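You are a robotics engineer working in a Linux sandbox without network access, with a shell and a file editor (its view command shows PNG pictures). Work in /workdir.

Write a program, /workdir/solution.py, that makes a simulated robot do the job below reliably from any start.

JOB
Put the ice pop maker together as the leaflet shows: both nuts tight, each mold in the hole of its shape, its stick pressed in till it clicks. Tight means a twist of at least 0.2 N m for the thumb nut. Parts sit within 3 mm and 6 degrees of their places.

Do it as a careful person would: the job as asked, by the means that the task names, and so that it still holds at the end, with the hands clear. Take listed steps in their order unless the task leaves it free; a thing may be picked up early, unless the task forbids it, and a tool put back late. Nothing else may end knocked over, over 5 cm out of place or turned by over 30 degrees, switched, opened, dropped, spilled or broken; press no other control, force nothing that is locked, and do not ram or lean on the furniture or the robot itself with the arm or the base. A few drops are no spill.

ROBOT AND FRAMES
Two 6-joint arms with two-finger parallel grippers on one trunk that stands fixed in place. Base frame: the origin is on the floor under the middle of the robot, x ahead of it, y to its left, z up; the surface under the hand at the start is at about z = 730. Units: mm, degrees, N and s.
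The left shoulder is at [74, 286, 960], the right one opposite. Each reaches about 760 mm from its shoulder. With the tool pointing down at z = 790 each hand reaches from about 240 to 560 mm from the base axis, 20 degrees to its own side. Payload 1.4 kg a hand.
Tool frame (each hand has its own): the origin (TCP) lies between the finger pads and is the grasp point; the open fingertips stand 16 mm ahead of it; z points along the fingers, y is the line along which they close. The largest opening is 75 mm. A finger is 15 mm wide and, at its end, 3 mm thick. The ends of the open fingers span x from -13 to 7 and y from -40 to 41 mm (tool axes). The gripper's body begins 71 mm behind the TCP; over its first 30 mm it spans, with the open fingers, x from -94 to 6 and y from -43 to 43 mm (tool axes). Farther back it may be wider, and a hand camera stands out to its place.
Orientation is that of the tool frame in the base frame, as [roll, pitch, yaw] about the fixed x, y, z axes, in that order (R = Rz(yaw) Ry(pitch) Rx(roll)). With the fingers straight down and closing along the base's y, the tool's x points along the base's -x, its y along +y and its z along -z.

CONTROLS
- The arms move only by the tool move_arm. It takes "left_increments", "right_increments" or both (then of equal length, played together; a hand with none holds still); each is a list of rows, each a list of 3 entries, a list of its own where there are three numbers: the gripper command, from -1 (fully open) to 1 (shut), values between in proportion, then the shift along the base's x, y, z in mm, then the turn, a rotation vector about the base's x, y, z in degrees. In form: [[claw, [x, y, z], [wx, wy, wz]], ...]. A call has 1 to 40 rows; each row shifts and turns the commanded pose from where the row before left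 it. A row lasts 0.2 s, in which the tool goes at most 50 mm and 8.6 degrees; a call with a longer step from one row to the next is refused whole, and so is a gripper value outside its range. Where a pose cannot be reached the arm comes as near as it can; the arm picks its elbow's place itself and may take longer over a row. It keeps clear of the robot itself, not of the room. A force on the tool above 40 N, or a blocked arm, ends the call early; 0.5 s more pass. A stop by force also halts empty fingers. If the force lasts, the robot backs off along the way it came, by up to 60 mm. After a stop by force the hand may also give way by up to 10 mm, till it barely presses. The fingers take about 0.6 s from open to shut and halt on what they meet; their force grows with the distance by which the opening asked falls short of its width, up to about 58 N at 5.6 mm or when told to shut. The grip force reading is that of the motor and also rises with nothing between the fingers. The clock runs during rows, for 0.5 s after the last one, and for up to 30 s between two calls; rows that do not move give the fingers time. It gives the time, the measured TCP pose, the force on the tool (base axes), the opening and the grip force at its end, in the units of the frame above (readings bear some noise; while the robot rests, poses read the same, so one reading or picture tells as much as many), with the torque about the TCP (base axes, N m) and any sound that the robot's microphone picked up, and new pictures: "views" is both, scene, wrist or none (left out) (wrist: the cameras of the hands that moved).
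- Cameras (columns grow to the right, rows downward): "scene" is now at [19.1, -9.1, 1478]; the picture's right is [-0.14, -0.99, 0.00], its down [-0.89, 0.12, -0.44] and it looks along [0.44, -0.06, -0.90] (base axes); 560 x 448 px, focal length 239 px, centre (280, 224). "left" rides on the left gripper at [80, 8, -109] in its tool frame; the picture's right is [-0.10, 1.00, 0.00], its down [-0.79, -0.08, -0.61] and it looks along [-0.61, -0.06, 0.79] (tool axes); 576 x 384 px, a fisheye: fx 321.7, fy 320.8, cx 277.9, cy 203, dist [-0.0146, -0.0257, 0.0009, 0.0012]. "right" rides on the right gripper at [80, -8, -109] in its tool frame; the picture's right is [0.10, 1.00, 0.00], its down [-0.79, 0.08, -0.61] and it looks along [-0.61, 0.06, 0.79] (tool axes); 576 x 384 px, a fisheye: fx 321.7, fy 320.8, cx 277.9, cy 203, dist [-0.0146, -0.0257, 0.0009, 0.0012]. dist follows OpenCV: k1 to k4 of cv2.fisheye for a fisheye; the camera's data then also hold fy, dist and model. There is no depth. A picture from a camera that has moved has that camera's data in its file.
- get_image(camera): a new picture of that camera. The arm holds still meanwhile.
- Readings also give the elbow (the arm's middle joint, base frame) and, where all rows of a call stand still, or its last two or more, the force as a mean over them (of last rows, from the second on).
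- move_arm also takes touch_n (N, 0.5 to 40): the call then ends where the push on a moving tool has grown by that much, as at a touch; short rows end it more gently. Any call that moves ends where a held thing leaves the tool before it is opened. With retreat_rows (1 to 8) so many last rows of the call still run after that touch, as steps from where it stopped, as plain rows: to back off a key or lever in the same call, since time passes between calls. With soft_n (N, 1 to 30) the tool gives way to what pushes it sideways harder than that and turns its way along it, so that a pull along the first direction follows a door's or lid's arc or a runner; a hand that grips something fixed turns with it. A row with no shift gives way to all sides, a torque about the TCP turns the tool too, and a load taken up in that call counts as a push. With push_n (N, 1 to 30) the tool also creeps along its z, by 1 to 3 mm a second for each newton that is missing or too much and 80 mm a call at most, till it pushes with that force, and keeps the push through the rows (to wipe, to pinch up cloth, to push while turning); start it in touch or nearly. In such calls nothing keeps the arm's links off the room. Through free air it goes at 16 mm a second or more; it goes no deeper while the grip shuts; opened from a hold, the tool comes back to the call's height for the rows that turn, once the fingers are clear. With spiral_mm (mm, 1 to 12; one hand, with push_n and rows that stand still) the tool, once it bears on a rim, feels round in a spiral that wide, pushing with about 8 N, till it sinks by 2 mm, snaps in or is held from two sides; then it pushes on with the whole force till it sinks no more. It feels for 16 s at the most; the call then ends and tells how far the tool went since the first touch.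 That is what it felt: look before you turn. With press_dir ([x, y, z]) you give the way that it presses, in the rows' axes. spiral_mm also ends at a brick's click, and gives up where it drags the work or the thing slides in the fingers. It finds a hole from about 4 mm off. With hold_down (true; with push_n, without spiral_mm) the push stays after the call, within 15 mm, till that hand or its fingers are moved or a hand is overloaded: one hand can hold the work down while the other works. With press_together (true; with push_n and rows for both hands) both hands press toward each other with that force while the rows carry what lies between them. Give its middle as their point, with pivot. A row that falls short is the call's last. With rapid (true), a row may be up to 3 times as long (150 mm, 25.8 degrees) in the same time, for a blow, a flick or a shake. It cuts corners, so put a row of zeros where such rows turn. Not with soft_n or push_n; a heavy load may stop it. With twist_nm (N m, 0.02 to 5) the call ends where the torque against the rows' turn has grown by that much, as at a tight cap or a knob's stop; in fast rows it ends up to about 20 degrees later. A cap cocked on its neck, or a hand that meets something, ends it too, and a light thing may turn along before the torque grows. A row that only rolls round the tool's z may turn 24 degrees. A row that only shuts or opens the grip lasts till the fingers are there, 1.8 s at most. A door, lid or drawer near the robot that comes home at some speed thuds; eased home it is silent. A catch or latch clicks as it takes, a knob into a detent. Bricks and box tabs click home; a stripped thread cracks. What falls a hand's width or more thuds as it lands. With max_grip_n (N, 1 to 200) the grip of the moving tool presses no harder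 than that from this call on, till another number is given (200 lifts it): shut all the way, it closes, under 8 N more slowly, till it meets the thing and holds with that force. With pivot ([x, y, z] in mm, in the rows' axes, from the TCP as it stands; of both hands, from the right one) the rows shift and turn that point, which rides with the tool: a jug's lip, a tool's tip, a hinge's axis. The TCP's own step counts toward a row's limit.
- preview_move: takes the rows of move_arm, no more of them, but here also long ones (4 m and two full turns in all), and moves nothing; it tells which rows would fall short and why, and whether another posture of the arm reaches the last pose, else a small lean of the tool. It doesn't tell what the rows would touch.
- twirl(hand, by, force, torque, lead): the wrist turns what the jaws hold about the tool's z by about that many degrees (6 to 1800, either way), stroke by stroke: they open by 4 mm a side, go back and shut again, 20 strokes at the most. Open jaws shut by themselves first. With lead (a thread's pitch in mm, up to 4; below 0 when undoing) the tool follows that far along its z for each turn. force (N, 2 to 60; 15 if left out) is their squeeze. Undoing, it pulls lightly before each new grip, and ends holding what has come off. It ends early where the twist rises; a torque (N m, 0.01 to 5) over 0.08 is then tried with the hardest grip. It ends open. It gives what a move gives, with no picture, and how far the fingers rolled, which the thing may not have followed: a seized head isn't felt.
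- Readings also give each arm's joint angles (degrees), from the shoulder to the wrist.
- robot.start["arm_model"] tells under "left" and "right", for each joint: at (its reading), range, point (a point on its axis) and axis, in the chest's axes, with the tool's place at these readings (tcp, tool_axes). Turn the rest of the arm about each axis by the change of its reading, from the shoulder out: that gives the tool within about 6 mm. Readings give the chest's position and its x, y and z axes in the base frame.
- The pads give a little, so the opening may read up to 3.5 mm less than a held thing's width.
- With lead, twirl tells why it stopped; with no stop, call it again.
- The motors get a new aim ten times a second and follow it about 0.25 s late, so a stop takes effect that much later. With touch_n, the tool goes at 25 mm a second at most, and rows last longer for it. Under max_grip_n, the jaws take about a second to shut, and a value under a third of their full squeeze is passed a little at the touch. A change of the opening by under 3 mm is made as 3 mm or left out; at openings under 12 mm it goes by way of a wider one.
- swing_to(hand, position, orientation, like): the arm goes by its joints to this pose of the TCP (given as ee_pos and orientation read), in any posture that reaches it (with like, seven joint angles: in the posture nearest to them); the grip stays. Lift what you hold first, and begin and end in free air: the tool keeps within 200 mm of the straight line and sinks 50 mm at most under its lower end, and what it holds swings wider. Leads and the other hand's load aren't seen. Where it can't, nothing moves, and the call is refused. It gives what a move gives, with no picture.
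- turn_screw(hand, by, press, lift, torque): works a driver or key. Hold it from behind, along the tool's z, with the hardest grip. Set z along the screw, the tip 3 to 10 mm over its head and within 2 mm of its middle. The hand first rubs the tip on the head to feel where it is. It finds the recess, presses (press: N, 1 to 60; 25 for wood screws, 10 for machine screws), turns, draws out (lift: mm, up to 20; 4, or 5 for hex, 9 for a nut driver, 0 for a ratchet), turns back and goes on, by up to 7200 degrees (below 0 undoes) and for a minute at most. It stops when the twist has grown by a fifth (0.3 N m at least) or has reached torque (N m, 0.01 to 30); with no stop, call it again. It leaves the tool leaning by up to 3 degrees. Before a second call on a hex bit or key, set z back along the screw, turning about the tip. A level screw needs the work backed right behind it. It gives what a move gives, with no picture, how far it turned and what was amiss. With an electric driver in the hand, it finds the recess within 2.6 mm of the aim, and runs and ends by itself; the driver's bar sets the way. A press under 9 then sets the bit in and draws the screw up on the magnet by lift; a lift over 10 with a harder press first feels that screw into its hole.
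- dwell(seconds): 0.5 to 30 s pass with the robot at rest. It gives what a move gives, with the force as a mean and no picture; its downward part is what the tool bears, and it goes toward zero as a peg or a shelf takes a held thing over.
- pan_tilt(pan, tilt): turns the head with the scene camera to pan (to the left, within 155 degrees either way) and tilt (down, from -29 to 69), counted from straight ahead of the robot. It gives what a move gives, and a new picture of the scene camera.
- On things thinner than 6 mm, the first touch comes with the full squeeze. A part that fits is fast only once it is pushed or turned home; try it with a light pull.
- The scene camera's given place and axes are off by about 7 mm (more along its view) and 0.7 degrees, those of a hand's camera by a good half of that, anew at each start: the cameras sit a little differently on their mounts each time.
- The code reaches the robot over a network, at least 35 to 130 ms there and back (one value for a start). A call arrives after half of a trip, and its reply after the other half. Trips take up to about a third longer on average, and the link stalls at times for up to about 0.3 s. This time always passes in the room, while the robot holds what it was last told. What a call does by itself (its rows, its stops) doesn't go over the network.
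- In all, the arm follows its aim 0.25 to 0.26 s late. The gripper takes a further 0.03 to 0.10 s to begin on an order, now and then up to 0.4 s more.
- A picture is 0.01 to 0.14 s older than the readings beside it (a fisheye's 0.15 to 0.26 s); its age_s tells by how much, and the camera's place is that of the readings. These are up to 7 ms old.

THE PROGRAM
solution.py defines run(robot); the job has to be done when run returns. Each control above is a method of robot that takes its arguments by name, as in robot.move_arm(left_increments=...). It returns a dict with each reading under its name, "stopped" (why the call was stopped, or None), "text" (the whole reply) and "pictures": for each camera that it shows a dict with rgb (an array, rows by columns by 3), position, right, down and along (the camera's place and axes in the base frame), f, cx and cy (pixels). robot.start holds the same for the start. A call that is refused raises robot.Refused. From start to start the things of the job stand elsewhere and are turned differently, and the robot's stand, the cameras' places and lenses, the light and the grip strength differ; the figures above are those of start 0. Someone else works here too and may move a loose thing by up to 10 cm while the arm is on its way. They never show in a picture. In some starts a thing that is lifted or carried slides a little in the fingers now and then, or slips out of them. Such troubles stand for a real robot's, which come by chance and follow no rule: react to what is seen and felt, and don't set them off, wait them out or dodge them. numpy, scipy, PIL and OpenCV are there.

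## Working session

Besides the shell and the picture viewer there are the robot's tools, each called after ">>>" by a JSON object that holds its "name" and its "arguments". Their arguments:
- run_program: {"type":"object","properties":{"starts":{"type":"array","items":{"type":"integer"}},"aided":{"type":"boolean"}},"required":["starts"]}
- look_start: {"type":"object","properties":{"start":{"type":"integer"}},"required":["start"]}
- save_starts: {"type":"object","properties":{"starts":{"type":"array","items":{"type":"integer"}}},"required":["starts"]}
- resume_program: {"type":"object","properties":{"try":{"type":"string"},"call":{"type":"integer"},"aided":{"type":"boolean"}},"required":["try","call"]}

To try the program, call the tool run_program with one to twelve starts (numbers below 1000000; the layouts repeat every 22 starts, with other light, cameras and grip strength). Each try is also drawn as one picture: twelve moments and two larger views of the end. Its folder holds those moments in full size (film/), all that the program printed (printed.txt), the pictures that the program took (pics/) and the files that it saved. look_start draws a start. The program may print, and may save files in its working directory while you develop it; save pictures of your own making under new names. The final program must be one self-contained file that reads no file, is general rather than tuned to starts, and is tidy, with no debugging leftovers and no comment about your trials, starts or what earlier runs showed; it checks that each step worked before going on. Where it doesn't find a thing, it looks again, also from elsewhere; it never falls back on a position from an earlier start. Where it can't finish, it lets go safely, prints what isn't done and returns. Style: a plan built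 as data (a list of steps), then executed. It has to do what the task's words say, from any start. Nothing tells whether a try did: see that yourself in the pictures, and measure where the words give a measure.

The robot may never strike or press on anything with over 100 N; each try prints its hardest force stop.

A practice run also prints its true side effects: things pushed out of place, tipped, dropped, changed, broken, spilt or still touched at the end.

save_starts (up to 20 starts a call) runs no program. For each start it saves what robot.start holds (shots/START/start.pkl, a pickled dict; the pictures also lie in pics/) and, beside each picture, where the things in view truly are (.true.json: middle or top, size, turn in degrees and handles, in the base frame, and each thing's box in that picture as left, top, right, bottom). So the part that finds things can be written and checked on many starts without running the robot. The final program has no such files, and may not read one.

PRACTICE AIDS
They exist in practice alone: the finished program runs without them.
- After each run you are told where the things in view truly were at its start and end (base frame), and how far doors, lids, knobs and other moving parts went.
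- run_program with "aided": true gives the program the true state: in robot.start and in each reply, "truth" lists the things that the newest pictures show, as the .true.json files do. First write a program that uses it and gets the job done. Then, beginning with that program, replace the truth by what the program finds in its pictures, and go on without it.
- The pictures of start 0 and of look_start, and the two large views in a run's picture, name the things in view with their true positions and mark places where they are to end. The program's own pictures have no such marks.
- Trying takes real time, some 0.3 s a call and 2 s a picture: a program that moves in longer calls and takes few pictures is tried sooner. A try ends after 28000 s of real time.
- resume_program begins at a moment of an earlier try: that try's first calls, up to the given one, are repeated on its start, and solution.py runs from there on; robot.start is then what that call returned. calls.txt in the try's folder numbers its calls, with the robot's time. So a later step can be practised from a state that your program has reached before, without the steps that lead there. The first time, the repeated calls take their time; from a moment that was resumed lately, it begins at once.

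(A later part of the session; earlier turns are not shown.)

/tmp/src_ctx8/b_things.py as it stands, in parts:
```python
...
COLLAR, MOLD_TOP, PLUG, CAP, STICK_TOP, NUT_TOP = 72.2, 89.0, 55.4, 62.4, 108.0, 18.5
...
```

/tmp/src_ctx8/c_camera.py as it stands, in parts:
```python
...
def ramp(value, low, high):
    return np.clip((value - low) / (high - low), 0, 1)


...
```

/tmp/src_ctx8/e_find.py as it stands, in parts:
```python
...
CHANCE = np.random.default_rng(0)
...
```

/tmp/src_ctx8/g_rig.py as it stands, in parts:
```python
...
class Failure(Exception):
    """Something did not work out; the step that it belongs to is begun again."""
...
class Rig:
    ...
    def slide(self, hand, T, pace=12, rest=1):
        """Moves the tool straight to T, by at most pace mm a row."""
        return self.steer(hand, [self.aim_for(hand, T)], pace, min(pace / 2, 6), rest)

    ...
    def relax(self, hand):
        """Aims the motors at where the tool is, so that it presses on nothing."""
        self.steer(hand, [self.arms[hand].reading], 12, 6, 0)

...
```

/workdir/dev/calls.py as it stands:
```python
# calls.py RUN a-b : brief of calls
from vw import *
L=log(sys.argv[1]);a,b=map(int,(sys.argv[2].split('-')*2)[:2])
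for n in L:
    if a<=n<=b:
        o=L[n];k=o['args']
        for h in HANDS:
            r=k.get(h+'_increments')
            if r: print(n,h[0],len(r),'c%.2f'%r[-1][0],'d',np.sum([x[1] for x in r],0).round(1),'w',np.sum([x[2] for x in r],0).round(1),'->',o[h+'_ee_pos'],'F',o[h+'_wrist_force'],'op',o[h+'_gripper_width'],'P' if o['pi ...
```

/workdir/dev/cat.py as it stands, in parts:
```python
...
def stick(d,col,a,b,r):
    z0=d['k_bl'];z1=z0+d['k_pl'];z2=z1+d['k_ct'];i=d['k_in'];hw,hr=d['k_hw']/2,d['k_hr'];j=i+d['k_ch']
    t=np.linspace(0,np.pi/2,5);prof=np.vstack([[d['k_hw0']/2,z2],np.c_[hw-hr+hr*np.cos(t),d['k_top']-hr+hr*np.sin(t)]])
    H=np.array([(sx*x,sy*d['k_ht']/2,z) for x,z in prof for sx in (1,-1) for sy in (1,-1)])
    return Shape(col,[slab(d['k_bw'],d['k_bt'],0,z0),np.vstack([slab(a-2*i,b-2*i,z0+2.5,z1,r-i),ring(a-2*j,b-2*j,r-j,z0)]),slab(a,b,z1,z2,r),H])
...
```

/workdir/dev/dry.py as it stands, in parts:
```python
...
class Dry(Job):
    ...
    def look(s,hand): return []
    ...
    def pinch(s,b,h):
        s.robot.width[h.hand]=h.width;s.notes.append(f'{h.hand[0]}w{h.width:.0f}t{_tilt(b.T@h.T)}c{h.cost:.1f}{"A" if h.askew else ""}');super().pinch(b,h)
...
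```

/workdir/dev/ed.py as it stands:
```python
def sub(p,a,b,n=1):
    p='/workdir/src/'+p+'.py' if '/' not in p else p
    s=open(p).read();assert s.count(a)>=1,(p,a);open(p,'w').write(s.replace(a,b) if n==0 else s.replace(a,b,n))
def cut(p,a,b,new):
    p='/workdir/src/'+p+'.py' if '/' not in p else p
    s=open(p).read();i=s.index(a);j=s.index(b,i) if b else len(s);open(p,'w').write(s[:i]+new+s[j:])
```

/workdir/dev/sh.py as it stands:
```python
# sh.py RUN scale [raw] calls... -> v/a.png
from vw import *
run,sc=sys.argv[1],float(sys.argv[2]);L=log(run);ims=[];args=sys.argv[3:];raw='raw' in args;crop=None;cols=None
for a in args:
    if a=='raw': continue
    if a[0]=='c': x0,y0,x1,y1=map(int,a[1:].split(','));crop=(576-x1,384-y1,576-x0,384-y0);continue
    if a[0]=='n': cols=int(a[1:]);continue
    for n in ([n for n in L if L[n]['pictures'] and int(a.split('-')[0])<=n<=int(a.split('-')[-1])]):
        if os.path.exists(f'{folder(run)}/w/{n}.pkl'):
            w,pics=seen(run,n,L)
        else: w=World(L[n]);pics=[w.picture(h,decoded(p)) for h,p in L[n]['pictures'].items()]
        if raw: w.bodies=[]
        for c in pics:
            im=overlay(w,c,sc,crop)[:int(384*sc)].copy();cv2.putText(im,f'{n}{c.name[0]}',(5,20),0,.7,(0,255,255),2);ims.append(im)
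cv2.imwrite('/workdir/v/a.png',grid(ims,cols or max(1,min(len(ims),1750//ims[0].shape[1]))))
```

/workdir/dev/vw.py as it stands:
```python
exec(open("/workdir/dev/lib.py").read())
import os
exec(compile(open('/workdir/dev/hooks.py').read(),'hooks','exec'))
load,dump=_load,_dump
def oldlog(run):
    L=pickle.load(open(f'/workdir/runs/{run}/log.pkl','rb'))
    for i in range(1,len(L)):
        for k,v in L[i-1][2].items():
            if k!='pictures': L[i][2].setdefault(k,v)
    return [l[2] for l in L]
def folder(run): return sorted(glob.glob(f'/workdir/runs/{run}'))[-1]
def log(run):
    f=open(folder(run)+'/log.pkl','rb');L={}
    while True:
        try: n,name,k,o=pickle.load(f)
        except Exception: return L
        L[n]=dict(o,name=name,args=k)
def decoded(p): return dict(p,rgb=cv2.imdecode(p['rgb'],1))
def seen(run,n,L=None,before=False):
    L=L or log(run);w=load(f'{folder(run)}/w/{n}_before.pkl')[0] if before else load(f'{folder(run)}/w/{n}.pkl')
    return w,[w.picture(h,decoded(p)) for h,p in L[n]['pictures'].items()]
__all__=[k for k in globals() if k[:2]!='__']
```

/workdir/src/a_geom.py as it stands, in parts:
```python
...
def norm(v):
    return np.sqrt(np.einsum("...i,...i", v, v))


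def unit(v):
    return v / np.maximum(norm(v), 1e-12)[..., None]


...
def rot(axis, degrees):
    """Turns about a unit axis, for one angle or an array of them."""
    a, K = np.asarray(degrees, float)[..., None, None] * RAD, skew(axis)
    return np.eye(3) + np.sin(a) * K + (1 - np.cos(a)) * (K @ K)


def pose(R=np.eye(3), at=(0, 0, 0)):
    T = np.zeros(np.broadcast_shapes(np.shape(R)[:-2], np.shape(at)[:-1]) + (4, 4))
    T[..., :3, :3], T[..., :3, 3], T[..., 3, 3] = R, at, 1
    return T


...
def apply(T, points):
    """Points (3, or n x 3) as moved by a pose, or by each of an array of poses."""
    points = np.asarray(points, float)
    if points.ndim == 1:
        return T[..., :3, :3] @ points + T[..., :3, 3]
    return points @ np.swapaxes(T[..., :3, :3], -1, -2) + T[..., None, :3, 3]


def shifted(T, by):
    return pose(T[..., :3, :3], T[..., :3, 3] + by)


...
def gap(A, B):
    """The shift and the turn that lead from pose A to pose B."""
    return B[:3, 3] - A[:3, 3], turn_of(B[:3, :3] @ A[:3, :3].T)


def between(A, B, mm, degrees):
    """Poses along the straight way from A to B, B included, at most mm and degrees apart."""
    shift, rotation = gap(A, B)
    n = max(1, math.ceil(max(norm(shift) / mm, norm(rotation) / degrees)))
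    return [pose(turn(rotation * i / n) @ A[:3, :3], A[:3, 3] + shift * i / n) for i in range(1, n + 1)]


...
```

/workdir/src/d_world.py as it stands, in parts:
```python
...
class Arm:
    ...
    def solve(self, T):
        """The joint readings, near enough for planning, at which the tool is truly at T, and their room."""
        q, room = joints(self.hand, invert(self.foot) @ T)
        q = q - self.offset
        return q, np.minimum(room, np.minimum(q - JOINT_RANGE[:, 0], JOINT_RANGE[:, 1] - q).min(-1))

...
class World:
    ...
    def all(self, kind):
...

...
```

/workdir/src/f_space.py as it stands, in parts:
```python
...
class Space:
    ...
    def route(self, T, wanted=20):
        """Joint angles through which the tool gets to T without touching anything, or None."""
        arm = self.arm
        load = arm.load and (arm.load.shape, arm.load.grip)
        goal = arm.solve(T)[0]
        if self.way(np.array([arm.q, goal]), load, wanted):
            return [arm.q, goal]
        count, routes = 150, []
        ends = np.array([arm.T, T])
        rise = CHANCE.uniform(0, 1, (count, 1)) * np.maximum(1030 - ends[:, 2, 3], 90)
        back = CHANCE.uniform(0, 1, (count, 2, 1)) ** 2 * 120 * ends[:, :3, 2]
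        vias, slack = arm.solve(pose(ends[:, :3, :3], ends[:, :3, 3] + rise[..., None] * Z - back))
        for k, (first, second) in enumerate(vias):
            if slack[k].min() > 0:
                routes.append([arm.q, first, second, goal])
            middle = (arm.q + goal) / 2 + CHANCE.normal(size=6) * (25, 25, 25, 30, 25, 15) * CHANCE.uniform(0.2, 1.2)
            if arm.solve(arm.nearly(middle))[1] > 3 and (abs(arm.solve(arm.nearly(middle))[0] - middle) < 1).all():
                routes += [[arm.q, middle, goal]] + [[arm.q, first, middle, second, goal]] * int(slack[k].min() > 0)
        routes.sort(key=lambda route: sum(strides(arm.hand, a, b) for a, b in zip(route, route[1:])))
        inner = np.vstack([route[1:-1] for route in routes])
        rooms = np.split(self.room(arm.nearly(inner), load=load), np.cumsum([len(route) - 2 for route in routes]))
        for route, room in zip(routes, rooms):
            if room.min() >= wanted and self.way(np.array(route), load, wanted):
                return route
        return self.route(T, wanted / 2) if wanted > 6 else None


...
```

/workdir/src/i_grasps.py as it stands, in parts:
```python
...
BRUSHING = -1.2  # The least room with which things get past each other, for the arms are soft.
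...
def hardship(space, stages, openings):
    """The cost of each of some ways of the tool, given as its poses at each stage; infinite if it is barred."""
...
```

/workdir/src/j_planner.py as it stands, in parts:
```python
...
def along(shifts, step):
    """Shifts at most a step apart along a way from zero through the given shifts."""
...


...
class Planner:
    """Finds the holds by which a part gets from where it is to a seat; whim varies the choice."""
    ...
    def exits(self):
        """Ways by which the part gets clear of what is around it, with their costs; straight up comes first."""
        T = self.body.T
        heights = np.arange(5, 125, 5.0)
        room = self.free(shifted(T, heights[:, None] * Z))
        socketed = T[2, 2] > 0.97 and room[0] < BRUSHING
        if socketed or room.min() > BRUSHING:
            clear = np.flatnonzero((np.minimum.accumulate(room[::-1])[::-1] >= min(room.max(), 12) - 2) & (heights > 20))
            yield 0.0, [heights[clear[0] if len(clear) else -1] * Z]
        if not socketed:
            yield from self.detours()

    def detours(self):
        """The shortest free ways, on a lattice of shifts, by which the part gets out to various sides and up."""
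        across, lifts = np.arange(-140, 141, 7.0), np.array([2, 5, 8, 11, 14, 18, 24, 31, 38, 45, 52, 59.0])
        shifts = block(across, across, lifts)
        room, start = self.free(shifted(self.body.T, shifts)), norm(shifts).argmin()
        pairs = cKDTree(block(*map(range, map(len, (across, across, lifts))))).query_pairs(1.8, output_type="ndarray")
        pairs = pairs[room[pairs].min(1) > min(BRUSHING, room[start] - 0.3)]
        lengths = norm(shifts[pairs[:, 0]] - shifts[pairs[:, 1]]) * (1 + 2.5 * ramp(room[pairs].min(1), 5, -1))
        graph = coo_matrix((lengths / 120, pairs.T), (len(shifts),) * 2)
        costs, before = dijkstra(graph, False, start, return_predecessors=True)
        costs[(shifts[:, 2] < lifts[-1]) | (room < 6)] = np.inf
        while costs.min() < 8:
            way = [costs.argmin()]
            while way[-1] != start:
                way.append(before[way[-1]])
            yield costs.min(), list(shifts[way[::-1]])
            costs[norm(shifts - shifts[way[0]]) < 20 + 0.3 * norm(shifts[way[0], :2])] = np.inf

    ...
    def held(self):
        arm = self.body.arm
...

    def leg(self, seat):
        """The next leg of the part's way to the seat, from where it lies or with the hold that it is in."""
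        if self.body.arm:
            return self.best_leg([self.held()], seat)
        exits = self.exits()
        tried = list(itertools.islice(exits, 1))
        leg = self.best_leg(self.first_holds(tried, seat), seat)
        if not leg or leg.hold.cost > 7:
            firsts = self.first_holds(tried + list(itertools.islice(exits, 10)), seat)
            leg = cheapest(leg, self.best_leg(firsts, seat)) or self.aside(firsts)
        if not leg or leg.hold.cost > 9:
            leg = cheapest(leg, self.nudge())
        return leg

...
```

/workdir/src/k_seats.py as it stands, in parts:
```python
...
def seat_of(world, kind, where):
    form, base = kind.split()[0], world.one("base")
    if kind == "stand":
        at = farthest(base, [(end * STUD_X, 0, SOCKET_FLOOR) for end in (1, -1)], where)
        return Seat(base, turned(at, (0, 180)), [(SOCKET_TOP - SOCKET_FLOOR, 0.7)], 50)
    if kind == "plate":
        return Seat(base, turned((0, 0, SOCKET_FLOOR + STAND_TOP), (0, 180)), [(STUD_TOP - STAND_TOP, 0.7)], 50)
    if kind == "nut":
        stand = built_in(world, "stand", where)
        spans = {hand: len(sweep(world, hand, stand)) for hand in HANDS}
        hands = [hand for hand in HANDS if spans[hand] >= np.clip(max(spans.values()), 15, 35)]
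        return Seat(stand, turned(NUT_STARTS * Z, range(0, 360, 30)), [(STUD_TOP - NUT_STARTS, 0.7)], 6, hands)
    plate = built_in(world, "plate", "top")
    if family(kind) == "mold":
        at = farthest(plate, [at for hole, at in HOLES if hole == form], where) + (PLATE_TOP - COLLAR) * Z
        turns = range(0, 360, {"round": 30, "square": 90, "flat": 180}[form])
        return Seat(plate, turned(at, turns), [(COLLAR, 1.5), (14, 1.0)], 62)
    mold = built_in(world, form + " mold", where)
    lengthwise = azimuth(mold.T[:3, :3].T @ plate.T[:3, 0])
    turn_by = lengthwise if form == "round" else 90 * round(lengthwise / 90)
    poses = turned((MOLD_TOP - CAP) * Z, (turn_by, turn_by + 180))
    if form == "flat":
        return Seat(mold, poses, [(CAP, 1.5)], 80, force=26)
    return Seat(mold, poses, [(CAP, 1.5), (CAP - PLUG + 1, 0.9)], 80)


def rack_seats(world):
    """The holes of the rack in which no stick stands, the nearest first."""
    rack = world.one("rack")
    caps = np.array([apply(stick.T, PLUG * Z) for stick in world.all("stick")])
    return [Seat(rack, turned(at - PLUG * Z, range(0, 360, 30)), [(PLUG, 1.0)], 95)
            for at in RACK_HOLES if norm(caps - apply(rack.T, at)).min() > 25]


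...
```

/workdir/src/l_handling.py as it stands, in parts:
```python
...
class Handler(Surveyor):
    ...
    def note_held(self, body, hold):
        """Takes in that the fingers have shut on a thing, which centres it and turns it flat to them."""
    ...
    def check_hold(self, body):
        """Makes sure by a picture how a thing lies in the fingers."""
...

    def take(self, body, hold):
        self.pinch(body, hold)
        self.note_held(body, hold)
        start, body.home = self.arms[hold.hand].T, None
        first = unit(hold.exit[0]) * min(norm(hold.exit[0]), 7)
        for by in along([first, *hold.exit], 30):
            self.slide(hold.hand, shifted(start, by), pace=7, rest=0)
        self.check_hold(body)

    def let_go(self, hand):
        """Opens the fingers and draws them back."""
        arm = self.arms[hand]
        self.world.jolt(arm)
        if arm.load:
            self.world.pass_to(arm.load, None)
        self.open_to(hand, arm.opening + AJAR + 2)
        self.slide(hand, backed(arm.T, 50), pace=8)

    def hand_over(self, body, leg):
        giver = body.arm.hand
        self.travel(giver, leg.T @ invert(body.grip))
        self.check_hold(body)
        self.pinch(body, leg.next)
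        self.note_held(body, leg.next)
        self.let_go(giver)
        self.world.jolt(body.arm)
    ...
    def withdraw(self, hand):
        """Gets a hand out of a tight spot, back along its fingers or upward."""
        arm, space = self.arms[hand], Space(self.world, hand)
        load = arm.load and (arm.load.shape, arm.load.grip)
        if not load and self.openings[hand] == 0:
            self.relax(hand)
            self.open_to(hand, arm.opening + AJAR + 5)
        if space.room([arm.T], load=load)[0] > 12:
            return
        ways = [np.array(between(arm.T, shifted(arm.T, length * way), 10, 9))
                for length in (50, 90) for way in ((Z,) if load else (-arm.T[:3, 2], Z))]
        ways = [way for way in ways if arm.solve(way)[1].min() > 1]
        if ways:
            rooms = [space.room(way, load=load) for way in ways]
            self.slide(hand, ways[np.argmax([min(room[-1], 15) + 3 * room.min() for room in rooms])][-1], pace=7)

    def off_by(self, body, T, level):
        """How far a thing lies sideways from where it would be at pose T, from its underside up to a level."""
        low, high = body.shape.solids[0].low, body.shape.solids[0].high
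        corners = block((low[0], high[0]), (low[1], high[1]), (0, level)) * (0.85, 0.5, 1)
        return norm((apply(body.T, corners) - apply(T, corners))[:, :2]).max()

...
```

```bash
cd /workdir/dev; python3 calls.py 029_start21 963-982 | cut -c1-130; python3 calls.py 028_start3 84-104 | cut -c1-130; python3 sh.py 029_start21 0.8 n3 957-983; cp ../v/a.png ../v/b.png; python3 sh.py 028_start3 0.8 n3 77-106; python3 -c "
import cv2,numpy as np
a=cv2.imread('/workdir/v/a.png');b=cv2.imread('/workdir/v/b.png');w=max(a.shape[1],b.shape[1])
cv2.imwrite('/workdir/v/a.png',np.vstack([np.pad(x,((0,0),(0,w-x.shape[1]),(0,0))) for x in (b,a)]))"
```

```text
963 r 2 c0.25 d [-1.4  4.3 -4. ] w [0.2 0.2 0.9] -> [306.5, -422.5, 779.4] F [-1.6, 0.7, 1.4] op 27.9   
964 r 2 c0.25 d [ 0.3  0.3 -1.5] w [0.1 0.1 0.5] -> [306.7, -421.7, 779.6] F [-0.9, 0.3, 2.1] op 27.9   
965 r 2 c0.25 d [ 0.   0.5 -1.5] w [ 0.1  0.1 -0.1] -> [306.7, -421.9, 779.8] F [-0.6, 0.5, 2.4] op 27.9   
966 r 2 c0.25 d [-0.   0.8 -1.3] w [-0.  -0.  -0.1] -> [306.8, -421.9, 779.7] F [-0.8, 0.4, 3.4] op 27.9   
967 r 2 c1.00 d [0. 0. 0.] w [0. 0. 0.] -> [306.9, -422.0, 779.7] F [-1.5, -0.1, 2.5] op 2.1   
968 r 1 c1.00 d [ 1.  -1.7  5.4] w [-0.3 -0.2 -0. ] -> [307.9, -420.2, 780.0] F [-1.3, -1.9, 0.6] op 2.1   
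969 r 1 c1.00 d [-1.8 -5.4  3.3] w [-0.   0.1 -1.1] -> [307.1, -421.0, 779.7] F [1.5, -0.8, -1.4] op 2.1   
970 r 1 c1.00 d [-1.  -2.2  6.4] w [ 0.2 -0.1 -0.2] -> [306.1, -424.5, 783.2] F [0.1, -0.3, 0.2] op 2.1   
971 r 1 c1.00 d [1.1 3.2 5.1] w [0.6 0.3 0.5] -> [305.9, -421.1, 787.6] F [-0.1, -0.7, -0.6] op 2.1   
972 r 1 c1.00 d [ 1.3 -1.1  3.3] w [-0.3 -0.1  0.4] -> [307.7, -422.2, 792.4] F [-0.8, -0.7, -1.9] op 2.1   
973 r 1 c1.00 d [-1.5 -0.7  1.1] w [-0.2  0.1 -0.4] -> [306.9, -422.9, 792.6] F [0.6, -0.9, -0.9] op 2.1   
974 r 2 c1.00 d [ 0.1 -9.8  5.7] w [-0.2 -0.4 -0.2] -> [305.7, -431.6, 795.7] F [1.3, -0.7, -2.6] op 2.1   
975 r 2 c1.00 d [-6.6 -6.7  8.2] w [ 0.3 -0.2 -0.3] -> [299.2, -438.4, 799.6] F [0.8, 0.8, -3.9] op 2.1   
976 r 2 c1.00 d [ 0.9 -7.5 11.2] w [ 0.7 -0.4 -0.4] -> [296.0, -444.2, 802.9] F [0.3, 0.9, -5.7] op 2.1   
977 r 2 c1.00 d [ 4.   2.7 12.9] w [ 1.2 -0.8 -1. ] -> [297.6, -442.4, 813.5] F [-0.3, -1.2, -6.1] op 2.1   
978 r 2 c1.00 d [2.3 0.2 9.2] w [ 0.4 -0.6 -0.5] -> [299.8, -441.4, 822.4] F [0.2, -0.1, -6.1] op 2.1   
979 r 2 c1.00 d [ 0.2 -0.3  7.1] w [-0.3 -0.1 -0. ] -> [300.4, -442.5, 829.5] F [1.0, -1.5, -5.3] op 2.1   
980 r 2 c1.00 d [-0.   0.4  7.2] w [0.3 0.1 0. ] -> [300.4, -442.1, 835.9] F [0.6, -0.6, -7.5] op 2.1   
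981 r 1 c1.00 d [0. 0. 0.] w [0. 0. 0.] -> [300.3, -442.2, 835.8] F [-0.1, -0.7, -5.9] op 2.1 P  
982 r 27 c1.00 d [161.1 353.9  92. ] w [ -53.6 -109.2   86.2] -> [468.2, -91.7, 950.9] F [1.1, 1.1, 1.4] op 2.1   
84 l 2 c0.02 d [1.6 0.3 1.1] w [-0.5 -0.2 -0.1] -> [535.0, -233.8, 764.8] F [-5.8, 4.0, 2.4] op 37.1   
85 l 2 c0.02 d [-2.4 -4.2  5.9] w [-0.2 -0.5  0.2] -> [533.9, -236.3, 766.9] F [1.7, -0.9, -0.2] op 37.1   
86 l 2 c1.00 d [0. 0. 0.] w [0. 0. 0.] -> [540.9, -241.4, 786.0] F [0.3, 0.8, 1.0] op 2.0   
87 l 3 c1.00 d [ 1.5 -1.1 15.1] w [-0.5 -0.5  0. ] -> [539.9, -240.1, 788.8] F [2.8, -1.6, -0.5] op 2.0   
88 l 3 c1.00 d [ 2.3 -2.2 19.3] w [-1.2 -1.2 -0.3] -> [535.8, -238.2, 791.7] F [-3.3, 2.2, 0.8] op 2.0   
89 l 5 c1.00 d [13.9 26.4  8.9] w [-1.2 -1.1  0.3] -> [548.6, -214.1, 803.4] F [3.2, -2.8, -1.1] op 2.0   
90 l 4 c1.00 d [ 7.3 26.7 -1.7] w [-0.   0.2  0.1] -> [555.7, -187.5, 802.1] F [-0.5, -0.3, -0.9] op 2.0   
91 l 4 c1.00 d [ 6.7 25.3 -0.2] w [-0.2 -0.1 -0.1] -> [563.2, -161.4, 802.4] F [-1.6, 0.8, 1.0] op 2.0   
92 l 4 c1.00 d [ 6.3 24.9 -0.3] w [-0.1 -0.1 -0.1] -> [568.0, -138.5, 802.2] F [5.1, -3.2, -2.1] op 2.0   
93 l 4 c1.00 d [-0.7  0.3 23. ] w [0.8 0.1 0.6] -> [568.7, -137.9, 825.8] F [4.3, -2.8, -2.4] op 2.0   
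94 l 4 c1.00 d [-1.4 -0.8 25. ] w [-0.1  0.2  0.1] -> [568.4, -137.0, 849.8] F [1.0, -0.1, -0.9] op 2.0   
95 l 1 c1.00 d [0. 0. 0.] w [0. 0. 0.] -> [568.5, -137.0, 849.6] F [0.5, -0.8, -0.6] op 2.0 P  
96 l 16 c1.00 d [-125.   320.6   51.8] w [-33.2   8.    1.3] -> [445.4, 180.9, 909.1] F [1.4, -0.8, 0.2] op 2.0   
97 l 1 c1.00 d [0. 0. 0.] w [0. 0. 0.] -> [445.4, 180.9, 908.9] F [0.6, -0.5, 0.6] op 2.0 P  
98 r 25 c0.09 d [ 251.4  542.3 -111.6] w [ 67.5 -29.9  52.5] -> [439.7, 39.1, 953.7] F [0.7, -0.6, 0.2] op 34.7   
99 r 1 c0.09 d [0. 0. 0.] w [0. 0. 0.] -> [439.7, 39.1, 953.6] F [0.5, 0.2, 0.1] op 34.7 P  
100 r 4 c0.09 d [ 0.9 27.7 -6.2] w [0.5 0.6 0.2] -> [437.8, 65.7, 944.9] F [-1.3, -0.7, 1.4] op 34.7   
101 r 2 c0.09 d [ 2.7  6.4 -0.2] w [ 0.1 -0.2 -0.5] -> [440.1, 71.9, 943.9] F [-2.3, -1.5, 1.4] op 34.7   
102 r 7 c0.09 d [ 3. 25. -8.] w [-0.5  0.4  0. ] -> [442.4, 97.4, 938.2] F [-1.6, -1.0, -1.1] op 34.7   
103 r 2 c1.00 d [0. 0. 0.] w [0. 0. 0.] -> [444.1, 98.1, 939.0] F [0.8, -0.4, 0.8] op 11.2   
104 l 2 c0.65 d [0. 0. 0.] w [0. 0. 0.] -> [445.3, 180.9, 909.0] F [0.4, 0.1, 0.1] op 12.9   
```

View /workdir/v/a.png

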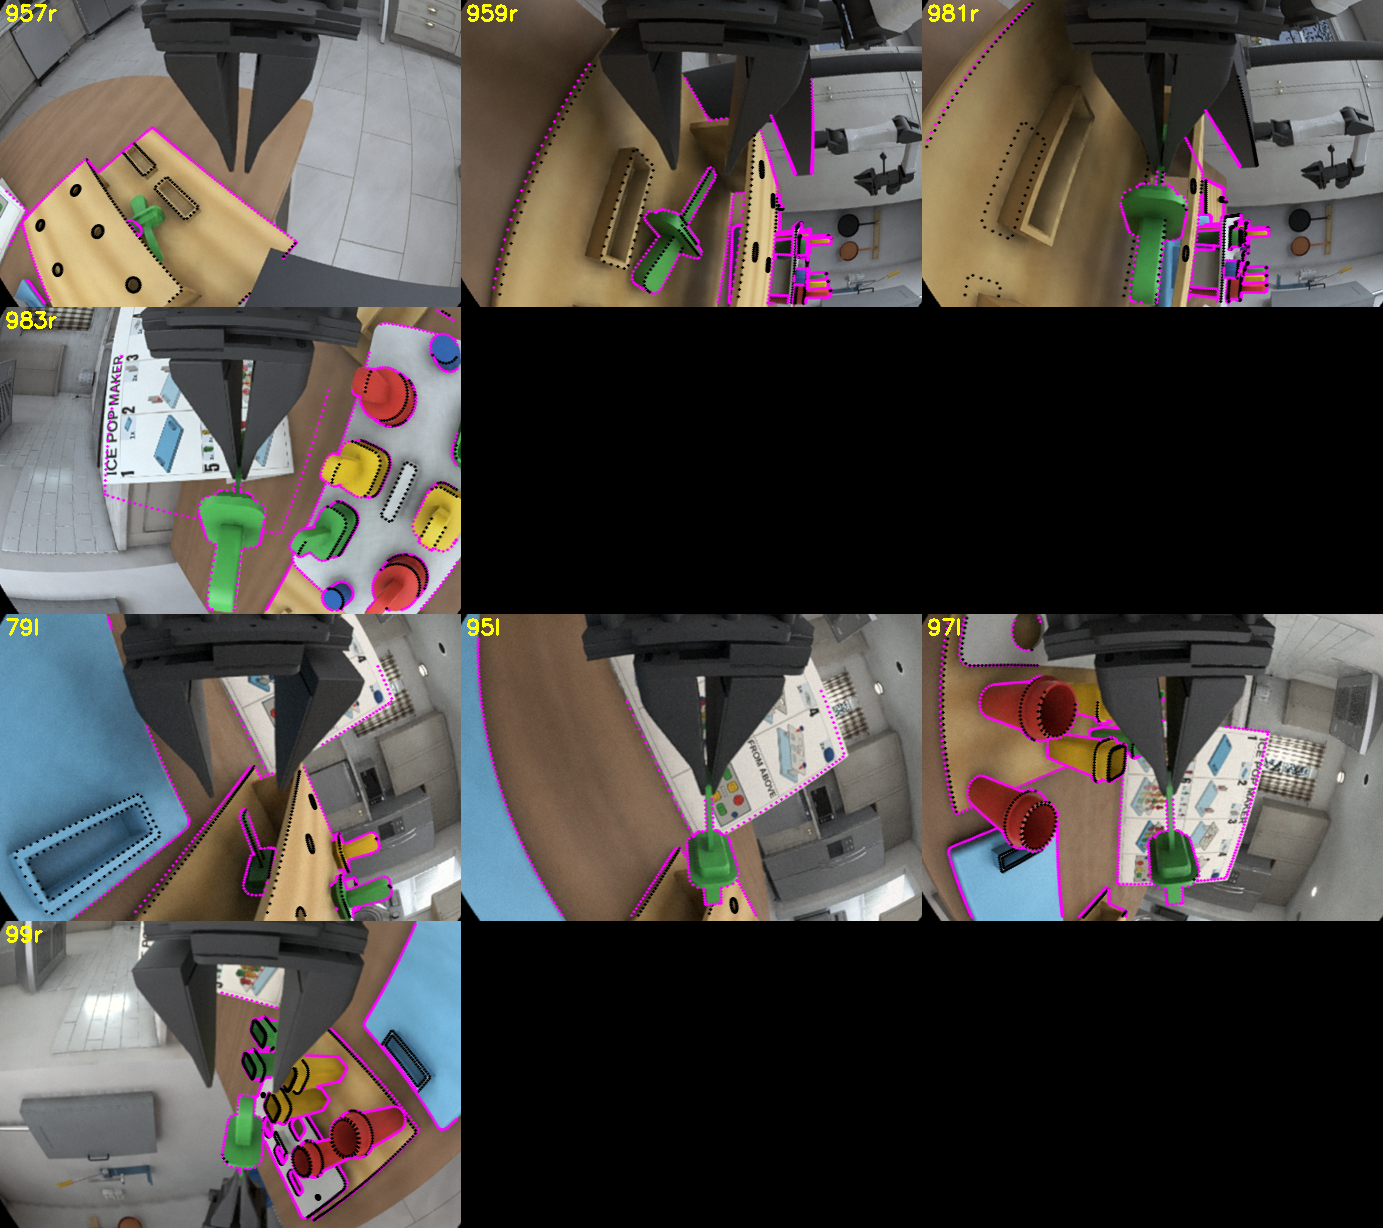

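```bash
cd /workdir; cat src/h_survey.py; sed -n '/^class World/,$p' src/d_world.py | sed -n '/def loosen/,/def fit/p' | head -120;  sed -n '/def watch/,/^    def [a-z_]*(self.*:$/p' src/d_world.py
```

```text
# ------------------------------------------------------------------ the survey of the table

STANDING = np.array([6, 6, 0.3, 0.05, 0.05, 2])
COUNTS = {"plate": 1, **{kind: 2 for kind in sorted(PARTS, key=lambda kind: family(kind) != "mold")}}


def lattice(low, high, height, step=25):
    return block(np.arange(low[0], high[0], step), np.arange(low[1], high[1], step), (height,))


class Surveyor(Rig):
    """Finds the things on the table, and finds them again."""

    @contextlib.contextmanager
    def aloft(self, height):
        """Keeps the arms so far over the table, clear of things that are not yet found."""
        self.world.floor = TABLE + height
        try:
            yield
        finally:
            self.world.floor = TABLE

    def find_furniture(self):
        world, picture = self.world, self.overview()
        for body in [body for body in world.bodies if body.kind != "platform"]:
            world.remove(body)
        finder = Finder(world, [picture])

        def find(kind, around, reach, turns=12):
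            T, _, share = finder.level(kind, around, reach, turns)
            if share < 0.4:
                raise Failure(f"the {kind} is not seen")
            finder.paint(world.add(kind, T, STANDING * (1, 1, 10 if kind == "plate" else 1, 1, 1, 1)))
            return T[:3, 3]

        base = find("base", pose(rot(Z, 90), (450, 0, TABLE)), (220, 300))
        rack = find("rack", pose(at=base + (-50, -300, 0)), 130)
        board = find("board", pose(at=base + (-50, 300, 0)), 130)
        find("plate", pose(at=board + 20 * Z), 130)
        find("leaflet", pose(at=(rack + board) / 2 + 190 * X), 40, 5)
        world.fit([picture], world.bodies)
        world.table = np.array([rack[:2] - (190, 240), board[:2] + (200, 240)])
        return picture

    def free_of_things(self, points):
        for body in self.world.bodies:
            points = points[body.shape.distance(apply(invert(body.T), points), 5) > 4]
        return points

    def box(self, centre=np.zeros(3), reach=1000):
        """The corners of the room over the table within reach of a point."""
        low, high = self.world.table
        return (np.r_[np.maximum(centre[:2] - reach, low - 40), TABLE],
                np.r_[np.minimum(centre[:2] + reach, high + 40), TABLE + 170])

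    def survey(self, *_):
        world = self.world
        for hand in HANDS:
            self.open_to(hand, FULL_OPEN)
        pictures = [self.find_furniture()]
        rack, board = world.one("rack").T, world.one("board").T
        left = lattice(board[:2, 3] - (150, 170), board[:2, 3] + (140, 30), TABLE + 60)
        right = self.free_of_things(lattice(rack[:2, 3] - (205, 140), rack[:2, 3] + (140, 190), TABLE + 25))
        roof = apply(rack, np.repeat(RACK_HOLES, 4, 0) + 20 * Z)
        with self.aloft(125):
            pictures += self.scan("left", left, 4)
            pictures += self.scan("right", np.vstack([right, roof]), 6)
        self.collect(pictures, *self.box())
        unsure = [body for body in world.all("stick") if body.evidence < 200]
        if self.missing() or unsure:
            hidden = sum(in_sight(world, each.tool, right) for each in pictures[1:]) < 2
            pictures += self.scan("right", right[hidden | (CHANCE.random(len(right)) < 0.2)], 4, pictures, 170, 78)
            for body in unsure:
                world.remove(body)
            self.collect(pictures, *self.box())
        self.review()

    def missing(self):
        return [kind for kind, count in COUNTS.items() if len(self.world.all(kind)) < count]

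    def adopt(self, kind, T, pictures):
        body = self.world.add(kind, T, np.array([2, 2, 2, 2, 2, 4.0]))
        self.world.fit(pictures, [body], current=False)
        if kind == "nut":
            self.world.refit(pictures, body)
            self.world.turn_up(pictures, body)
        return body

    def collect(self, pictures, low, high, former=()):
        """Adds the missing parts that the pictures show within a box, or where such a part was before."""
        world = self.world
        for picture in pictures:
            world.aim(picture)
        finder = Finder(world, pictures)
        holders = [world.one("rack").T @ pose(rot(Z, 90), (x, -80, BOARD_TOP)) for x in (0, 95)]
        for kind in self.missing():
            likely = [body.T for body in former if body.kind == kind] + holders * (kind == "stand")
            while kind in self.missing():
                finder.tune(kind)
                found = [finder.judge(kind, T) for T in likely]
                if kind != "stand" or not any(merit for _, merit in found):
                    found.append(finder.loose(kind, low, high))
                T, merit = max(found, key=lambda each: each[1])
                if not merit:
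                    break
                finder.paint(self.adopt(kind, T, pictures))

    def comb(self, centre, reach, most, height):
        """Pictures of a stretch of the table from several sides."""
        points = self.free_of_things(lattice(*self.box(centre, reach), TABLE + 30, min(reach / 6, 40)))
        pictures = []
        with self.aloft(height):
            for hand in HANDS:
                own = points[SIDE[hand] * points[:, 1] < 60]
                if len(own) > 0.3 * len(points):
                    pictures += self.scan(hand, own, most, flattest=60 if height > 100 else 78)
        return pictures

    def find_again(self, body):
        """Looks for a thing around the place where it was, ever more widely."""
        world = self.world
        riders = world.built() if body.kind == "base" else []
        if body.home or riders:
            world.shake(6)
        pictures = [self.overview()] + self.comb(body.centre, 120, 3, 125)
        world.fit(pictures, [body], current=False)
        if body.support > 0.55 and body.evidence > 40:
            body.doubted = False
        elif body.kind in COUNTS:
            world.remove(body)
            self.collect(pictures, *self.box(body.centre, 260), [body])
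        else:
            T, _, share = Finder(world, pictures, [body]).level(body.kind, body.T, 130, 40)
            if share < 0.4:
                raise Failure(f"the {body.kind} is not seen")
            for other in riders:
                other.T = T @ invert(body.T) @ other.T
            body.T, body.doubted = T, False
            world.loosen([body] + riders, STANDING)
            world.fit(pictures, [body] + riders, current=False)

    def review(self):
        """Finds again whatever is in doubt, and searches the whole table for what is missing."""
        for _ in range(8):
            doubted = [body for body in self.world.bodies if body.doubted and not body.arm]
            if doubted:
                self.find_again(max(doubted, key=lambda body: body.shape.radius))
        pictures = []
        for height in (125, 50):
            if self.missing():
                pictures += [self.overview()] + self.comb(np.zeros(3), 1000, 5, height)
                self.collect(pictures, *self.box())

    def expect_no_surprise(self):
        for body in self.world.bodies:
            if body.doubted:
                raise Failure(f"the {body.kind} is not where it was")
    def loosen(self, bodies, spread, axes=np.eye(3), about=None):
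        """Allows that things may have shifted and turned together by about that much."""
        G = np.zeros((len(self.P), 6))
        for body in bodies:
            lever = carried(bodies[0].centre if about is None else about, body.centre)
            G[body.slot] = in_axes(body.T[:3, :3].T) @ lever @ in_axes(axes) * spread
        self.P += G @ G.T

    def jacobian(self, body, about):
        """How the errors shift and turn a thing, about a point."""
        H = np.zeros((6, len(self.P)))
        H[:, body.slot] = carried(body.centre, about) @ in_axes(body.T[:3, :3])
        if body.arm:
            H[:, body.arm.slot] = body.arm.jacobian(about)
        return H

    def camera_jacobian(self, picture, about, moving=True):
        H, arm = np.zeros((6, len(self.P))), self.arms.get(picture.name)
        if arm and moving:
            H[:, arm.slot] = arm.jacobian(about)
        slot = arm.slot[Arm.MOUNT] if arm else self.CAMERA
        H[:, slot] = carried(picture.T[:3, 3], about) @ in_axes(picture.T[:3, :3])
        return H

    def correct(self, change):
        for arm in self.arms.values():
            arm.errors += change[arm.slot]
        self.scene += change[self.CAMERA]
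        for body in self.bodies:
            own = twist(change[body.slot], body.shape.centre)
            body.T = body.T @ own
            if body.arm:
                body.grip = body.grip @ own
        self.refresh()

    def learn(self, H, surprise, noise):
        """Takes in that H times the errors is known to be surprise, give or take noise."""
        gain = np.linalg.solve(H @ self.P @ H.T + np.diag(np.square(noise)), H @ self.P).T
        self.correct(gain @ surprise)
        self.P -= gain @ H @ self.P

    def picture(self, name, data):
        """A picture just taken, with the robot's own parts in it marked."""
        picture = Picture(name, data)
        if name in self.arms:
            arm = self.arms[name]
            picture.q, picture.slack, picture.tool = arm.q, arm.slack, arm.T
            picture.mount = invert(arm.reading) @ picture.told
        self.aim(picture)
        self.mask(picture)
        self.balance(picture)
        return picture

    def balance(self, picture):
        """Takes a camera's colour cast out, going by the robot's own grey parts."""
        if picture.name in self.arms:
            patch = block((7,), np.linspace(8, 13, 5), np.linspace(-50, -28, 12))
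            fingers = zip(self.arms[picture.name].fingers(), (1, -1))
            grey = np.vstack([apply(T, patch * (1, side, 1)) for (_, T), side in fingers])
        else:
            grey = block(np.linspace(60, 140, 8), np.linspace(-200, 200, 30), (859,))
        colours = sample(picture.rgb, picture.pixels(grey)[None])[0]
        self.casts[picture.name].append(np.median(colours / (colours.mean(1, keepdims=True) + 1e-3), 0))
        picture.rgb /= np.median(self.casts[picture.name], 0).clip(0.85, 1.15).astype(np.float32)

    def aim(self, picture):
        arm = self.arms.get(picture.name)
        if arm:
            picture.T = arm.true(picture.q, picture.slack) @ picture.mount @ twist(arm.errors[Arm.MOUNT])
        else:
            picture.T = picture.told @ twist(self.scene)

    def mask(self, picture):
        picture.cover[:] = FAR
        for arm in self.arms.values():
            own = arm.hand == picture.name
            pieces = arm.fingers() + [(PALM, arm.T), (CAMERA, arm.T)][:1 if own else 2]
            picture.hide([apply(T, cloud) for shape, T in pieces for cloud in clouds(shape)], 2 if own else 3)
            if not own:
                picture.hide([centre + BALL * ARM_BALL for centre in arm.balls(arm.q)], 3)

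    def sights(self, pictures, bodies, current, with_fingers):
        """For each thing in each picture: the thing, its edges, its pose, and how the errors move it there."""
        for picture in pictures:
            self.aim(picture)
            for body in bodies:
                others = [(other.shape, other.T) for other in self.bodies if other is not body]
                edges = Edges(picture, body.shape, body.T, others)
                if edges.weights.sum() > 4:
                    H = self.jacobian(body, body.centre)
                    yield body, edges, body.T, H - self.camera_jacobian(picture, body.centre) * current
            if with_fingers and picture.name in self.arms:
                for shape, T in self.arms[picture.name].fingers():
                    bare = copy.copy(picture)
                    bare.cover = np.full_like(picture.cover, FAR)
                    edges = Edges(bare, shape, T, [])
                    edges.keep(edges.by_colour & (shape.points[edges.index, 2] > -25))
                    yield None, edges, T, -self.camera_jacobian(picture, apply(T, shape.centre), moving=False)

    def fit(self, pictures, bodies=None, current=True, with_fingers=False):
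    def watch(self, pictures):
        """Follows things that have shifted a little, and casts doubt on those that are gone."""
        for _ in range(2):
            evidence = sum(body.evidence for body in self.built())
            if evidence > 60 and sum(body.support * body.evidence for body in self.built()) < 0.5 * evidence:
                self.shake(6)
                self.fit(pictures, [self.one("base")] + self.built())
        for body in self.bodies:
            part = body.kind in PARTS
            if body.kind in FIXTURES or body.evidence < (25 if part else 150) or body.support > 0.35:
                continue
            if not body.arm:
                self.refit(pictures, body)
            if part and body.support < 0.3 and (body.evidence > 45 or body.arm):
                body.doubted |= min(self.coloured(picture, body) for picture in pictures) < 0.6
            body.doubted |= body.support < 0.15 and not part

    def turn_up(self, pictures, nut):
```

```bash
cd /workdir/dev; cp -r ../src /tmp/src_ctx9; cat > /tmp/e1.py <<'EOF'
from ed import *
sub('j_planner','''        socketed = T[2, 2] > 0.97 and room[0] < BRUSHING
''','''        socketed = T[2, 2] > 0.97 and room[0] < (BRUSHING if self.body.kind == "nut" else 2.5)
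''')
sub('j_planner','''            yield 0.0, [heights[clear[0] if len(clear) else -1] * Z]
''','''            yield (0 if socketed else 2 * ramp(room[1:].min(), 7, 0)), [heights[clear[0] if len(clear) else -1] * Z]
''')
sub('j_planner','''        lengths = norm(shifts[pairs[:, 0]] - shifts[pairs[:, 1]]) * (1 + 2.5 * ramp(room[pairs].min(1), 5, -1))
''','''        toil = 1 + 2.5 * ramp(room, 5, -1) + 2.5 * ramp(room, 12, 2) * (room < shifts[:, 2] - 2)
        lengths = norm(shifts[pairs[:, 0]] - shifts[pairs[:, 1]]) * toil[pairs].max(1)
''')
sub('j_planner','''lengths / 120, pairs.T''','''lengths / 150, pairs.T''')
sub('j_planner','''    def leg(self, seat):
''','''    def way_out(self):
        """The best shifts by which the part, as it is held, gets clear of what is around it; None if there are none."""
        hold, least, best = self.held(), np.inf, None
        for cost, way in itertools.islice(self.exits(), 10):
            poses = shifted(self.body.T @ hold.T, along(way, 15))
            cost += hardship(self.spaces[hold.hand], poses[:, None], np.array([hold.width]))[0]
            if cost < least:
                least, best = cost, way
            if least < 1:
                break
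        return best

    def leg(self, seat):
''')
cut('l_handling','    def take(self, body, hold):','    def let_go(self, hand):','''    def take(self, body, hold):
        """Takes a thing out of its place; if it is caught on the way, it is put back."""
        hand, arm, way = hold.hand, self.arms[hold.hand], hold.exit
        self.pinch(body, hold)
        self.note_held(body, hold)
        body.home = None
        if hold.askew:
            self.relax(hand)
            self.look(hand)
        if hold.askew or body.T[2, 2] < 0.97:
            way = Planner(self.world, body).way_out() or way
        poses = [arm.T, *shifted(arm.T, along([unit(way[0]) * min(norm(way[0]), 7), *way], 30))]
        for count, T in enumerate(poses[1:]):
            self.slide(hand, T, pace=7, rest=0)
            lag = gap(arm.reading, self.aims[hand])[0]
            if norm(lag[:2]) > 12 or lag[2] > 20:
                self.relax(hand)
                for back in poses[count::-1]:
                    self.slide(hand, back, pace=7, rest=0)
                self.let_go(hand)
                body.doubted = True
                raise Failure(f"the {body.kind} is caught on its way out")
        self.check_hold(body)

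''')
cut('l_handling','        ways = [np.array(between(arm.T, shifted(arm.T, length * way), 10, 9))','    def off_by(','''        plain, aslant = [Z] if load else [-arm.T[:3, 2], Z], unit(rot(Z, range(0, 360, 45)) @ X + Z / 3)
        ways = []
        for bonus, directions in ((8, plain), (0, aslant)):
            for length, direction in itertools.product((50, 90), directions):
                poses = np.array(between(arm.T, shifted(arm.T, length * direction), 10, 9))
                if arm.solve(poses)[1].min() > 1:
                    room = space.room(poses, load=load)
                    ways.append((bonus + min(room[-1], 15) + 3 * min(room.min(), 6), poses[-1]))
        if ways:
            self.slide(hand, max(ways, key=lambda way: way[0])[1], pace=7)

''')
sub('f_space','''        vias, slack = arm.solve(pose(ends[:, :3, :3], ends[:, :3, 3] + rise[..., None] * Z - back))
''','''        aside = CHANCE.normal(size=(count, 2, 3)) * CHANCE.choice((0, 0, 45), (count, 2, 1)) * (1, 1, 0)
        vias, slack = arm.solve(pose(ends[:, :3, :3], ends[:, :3, 3] + rise[..., None] * Z - back + aside))
''')
sub('f_space','count, routes = 150, []','count, routes = 200, []')
sub('k_seats','[(CAP, 1.5)], 80, force=26)','[(CAP, 1.5)], 50, force=26)')
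sub('k_seats','''    caps = np.array([apply(stick.T, PLUG * Z) for stick in world.all("stick")])
''','''    caps = [apply(stick.T, PLUG * Z) for stick in world.all("stick")]
''')
sub('k_seats','if norm(caps - apply(rack.T, at)).min() > 25]','if all(norm(cap - apply(rack.T, at)) > 25 for cap in caps)]')
EOF
python3 /tmp/e1.py; sed -n 1,200p dry.py | head -90
```

```text
# dry.py N...: the whole plan on a surveyed world with a kinematic robot and no pictures
from vw import *
import vw,io,contextlib
from vw import _hold,_tilt
class Fake:
    class Refused(Exception): pass
    def __init__(s,w):
        s.w=w;s.T={h:w.arms[h].reading for h in HANDS};s.op={h:75. for h in HANDS};s.n=0;s.t=0;s.width={h:0 for h in HANDS};s.start=s.reply()
    def reply(s,**k):
        o=dict(stopped=None,time=s.t,**k)
        for h in HANDS:
            o[h+'_ee_pos']=s.T[h][:3,3].tolist();o[h+'_orientation']=Rotation.from_matrix(s.T[h][:3,:3]).as_euler('xyz',degrees=True).tolist();o[h+'_gripper_width']=s.op[h];o[h+'_torque']=[0,0,.4];o[h+'_wrist_force']=[0,0,0]
        return o
    def move_arm(s,**k):
        s.n+=1;s.t+=.6
        for h in [h for h in HANDS if h+'_increments' in k]:
            for c,d,w in k[h+'_increments']:
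                m=3 if k.get('rapid') else 1
                if norm(d)>50*m or norm(w)>8.6*m: raise s.Refused('long row')
                T=pose(turn(w)@s.T[h][:3,:3],s.T[h][:3,3]+d);s.t+=.2;s.op[h]=max((1-c)*37.5,s.width[h] if c>.99 else 0)
                if joints(h,T)[1]<-8: print('   OUT OF REACH',joints(h,T)[0].round());return s.reply(**{'out of reach':1})
                s.T[h]=T
        return s.reply()
vw.FRICTION[:]=0
class Dry(Job):
    def __init__(s,w):
        s.robot=Fake(w);s.reply=s.robot.start;s.world=w;s.arms=w.arms;s.aims={h:a.reading for h,a in w.arms.items()};s.openings={h:75 for h in HANDS};s.looks={h:9 for h in HANDS};s.notes=[]
    def look(s,hand): return []
    def confirm(s,body,hand): pass
    def review(s):
        for b in s.world.bodies: b.doubted=False
    def nudge(s,b,h): s.notes.append(f'N{h.hand[0]}c{h.cost:.1f}');super().nudge(b,h)
    def survey(s,*_): pass
    def scan(s,*a,**k): return []
    def pinch(s,b,h):
        s.robot.width[h.hand]=h.width;s.notes.append(f'{h.hand[0]}w{h.width:.0f}t{_tilt(b.T@h.T)}c{h.cost:.1f}{"A" if h.askew else ""}');super().pinch(b,h)
    def put_down(s,b,T): s.notes.append('shelf');super().put_down(b,T);b.T=T
    def hand_over(s,b,l): s.notes.append('over');super().hand_over(b,l)
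    def set_in(s,b,seat,T):
        hand=b.arm.hand;s.notes.append(f'>{seat.parent.kind[:4]} t{_tilt(seat.parent.T@T@invert(b.grip))}');s.insert(b,seat,T);s.slide(hand,seat.parent.T@T@invert(b.grip));s.let_go(hand);b.T=seat.parent.T@T
    def drive(s,b,hand,way,depth,forces):
        if not b.arm: b.clicked=True
        else: s.slide(hand,shifted(s.arms[hand].T,-min(depth,misfit(b,seat_of(s.world,b.kind,min(s.world.all('flat mold'),key=lambda m:norm(m.centre-b.centre)).home))[1])*Z))
        return 20
    def pressing(s,*a):
        r=super().pressing(*a);s.notes.append(f'P{r[0][0]}t{_tilt(a[0].T@r[1])}');return r
    def screw_down(s,nut,seat,hand):
        s.notes.append(f'sweep{len(sweep(s.world,hand,seat.parent))}');s.let_go(hand);nut.T=seat.parent.T@pose(at=NUT_ENDS*Z)
    def attempt(s,step,count):
        s.notes=[];t=time.time();buf=io.StringIO()
        with contextlib.redirect_stdout(buf): r=vw._attempt(s,step,count)
        bad=[l for l in buf.getvalue().split('\n') if l and not l.startswith('  [')]
        line=f'{describe(step)}: {" ".join(s.notes)}'+(f' ({time.time()-t:.0f}s)' if time.time()-t>15 else '')
        costs=[float(x.split("c")[1].strip("A")) for x in s.notes if x[1]=='w' and 'c' in x]
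        if VERBOSE or bad or max(costs+[0])>6: print(' ',line,'|',[b.split(': ')[-1][:60] for b in bad][:2] or '',flush=True)
        if not r and os.environ.get('DUMP'): dump(s.world,f'/tmp/fail{s.name}_{describe(step).replace(" ","_")}.pkl')
        return r
import vw as _v
VERBOSE=os.environ.get('V');_v.ATTEMPTS=int(os.environ.get('A',3))
if __name__=='__main__':
  for n in sys.argv[1:]:
    w=load(f'worlds/{n}.pkl');job=Dry(w);job.name=n;job.done=[];t=time.time();print('layout',n,flush=True)
    left=job.execute(PLAN);print('  LEFT',[describe(s) for s in left][:6],f'cpu {time.time()-t:.0f} sim {job.robot.t:.0f}',flush=True)Traceback (most recent call last):
  File "/tmp/e1.py", line 1, in <module>
    from ed import *
ModuleNotFoundError: No module named 'ed'
```

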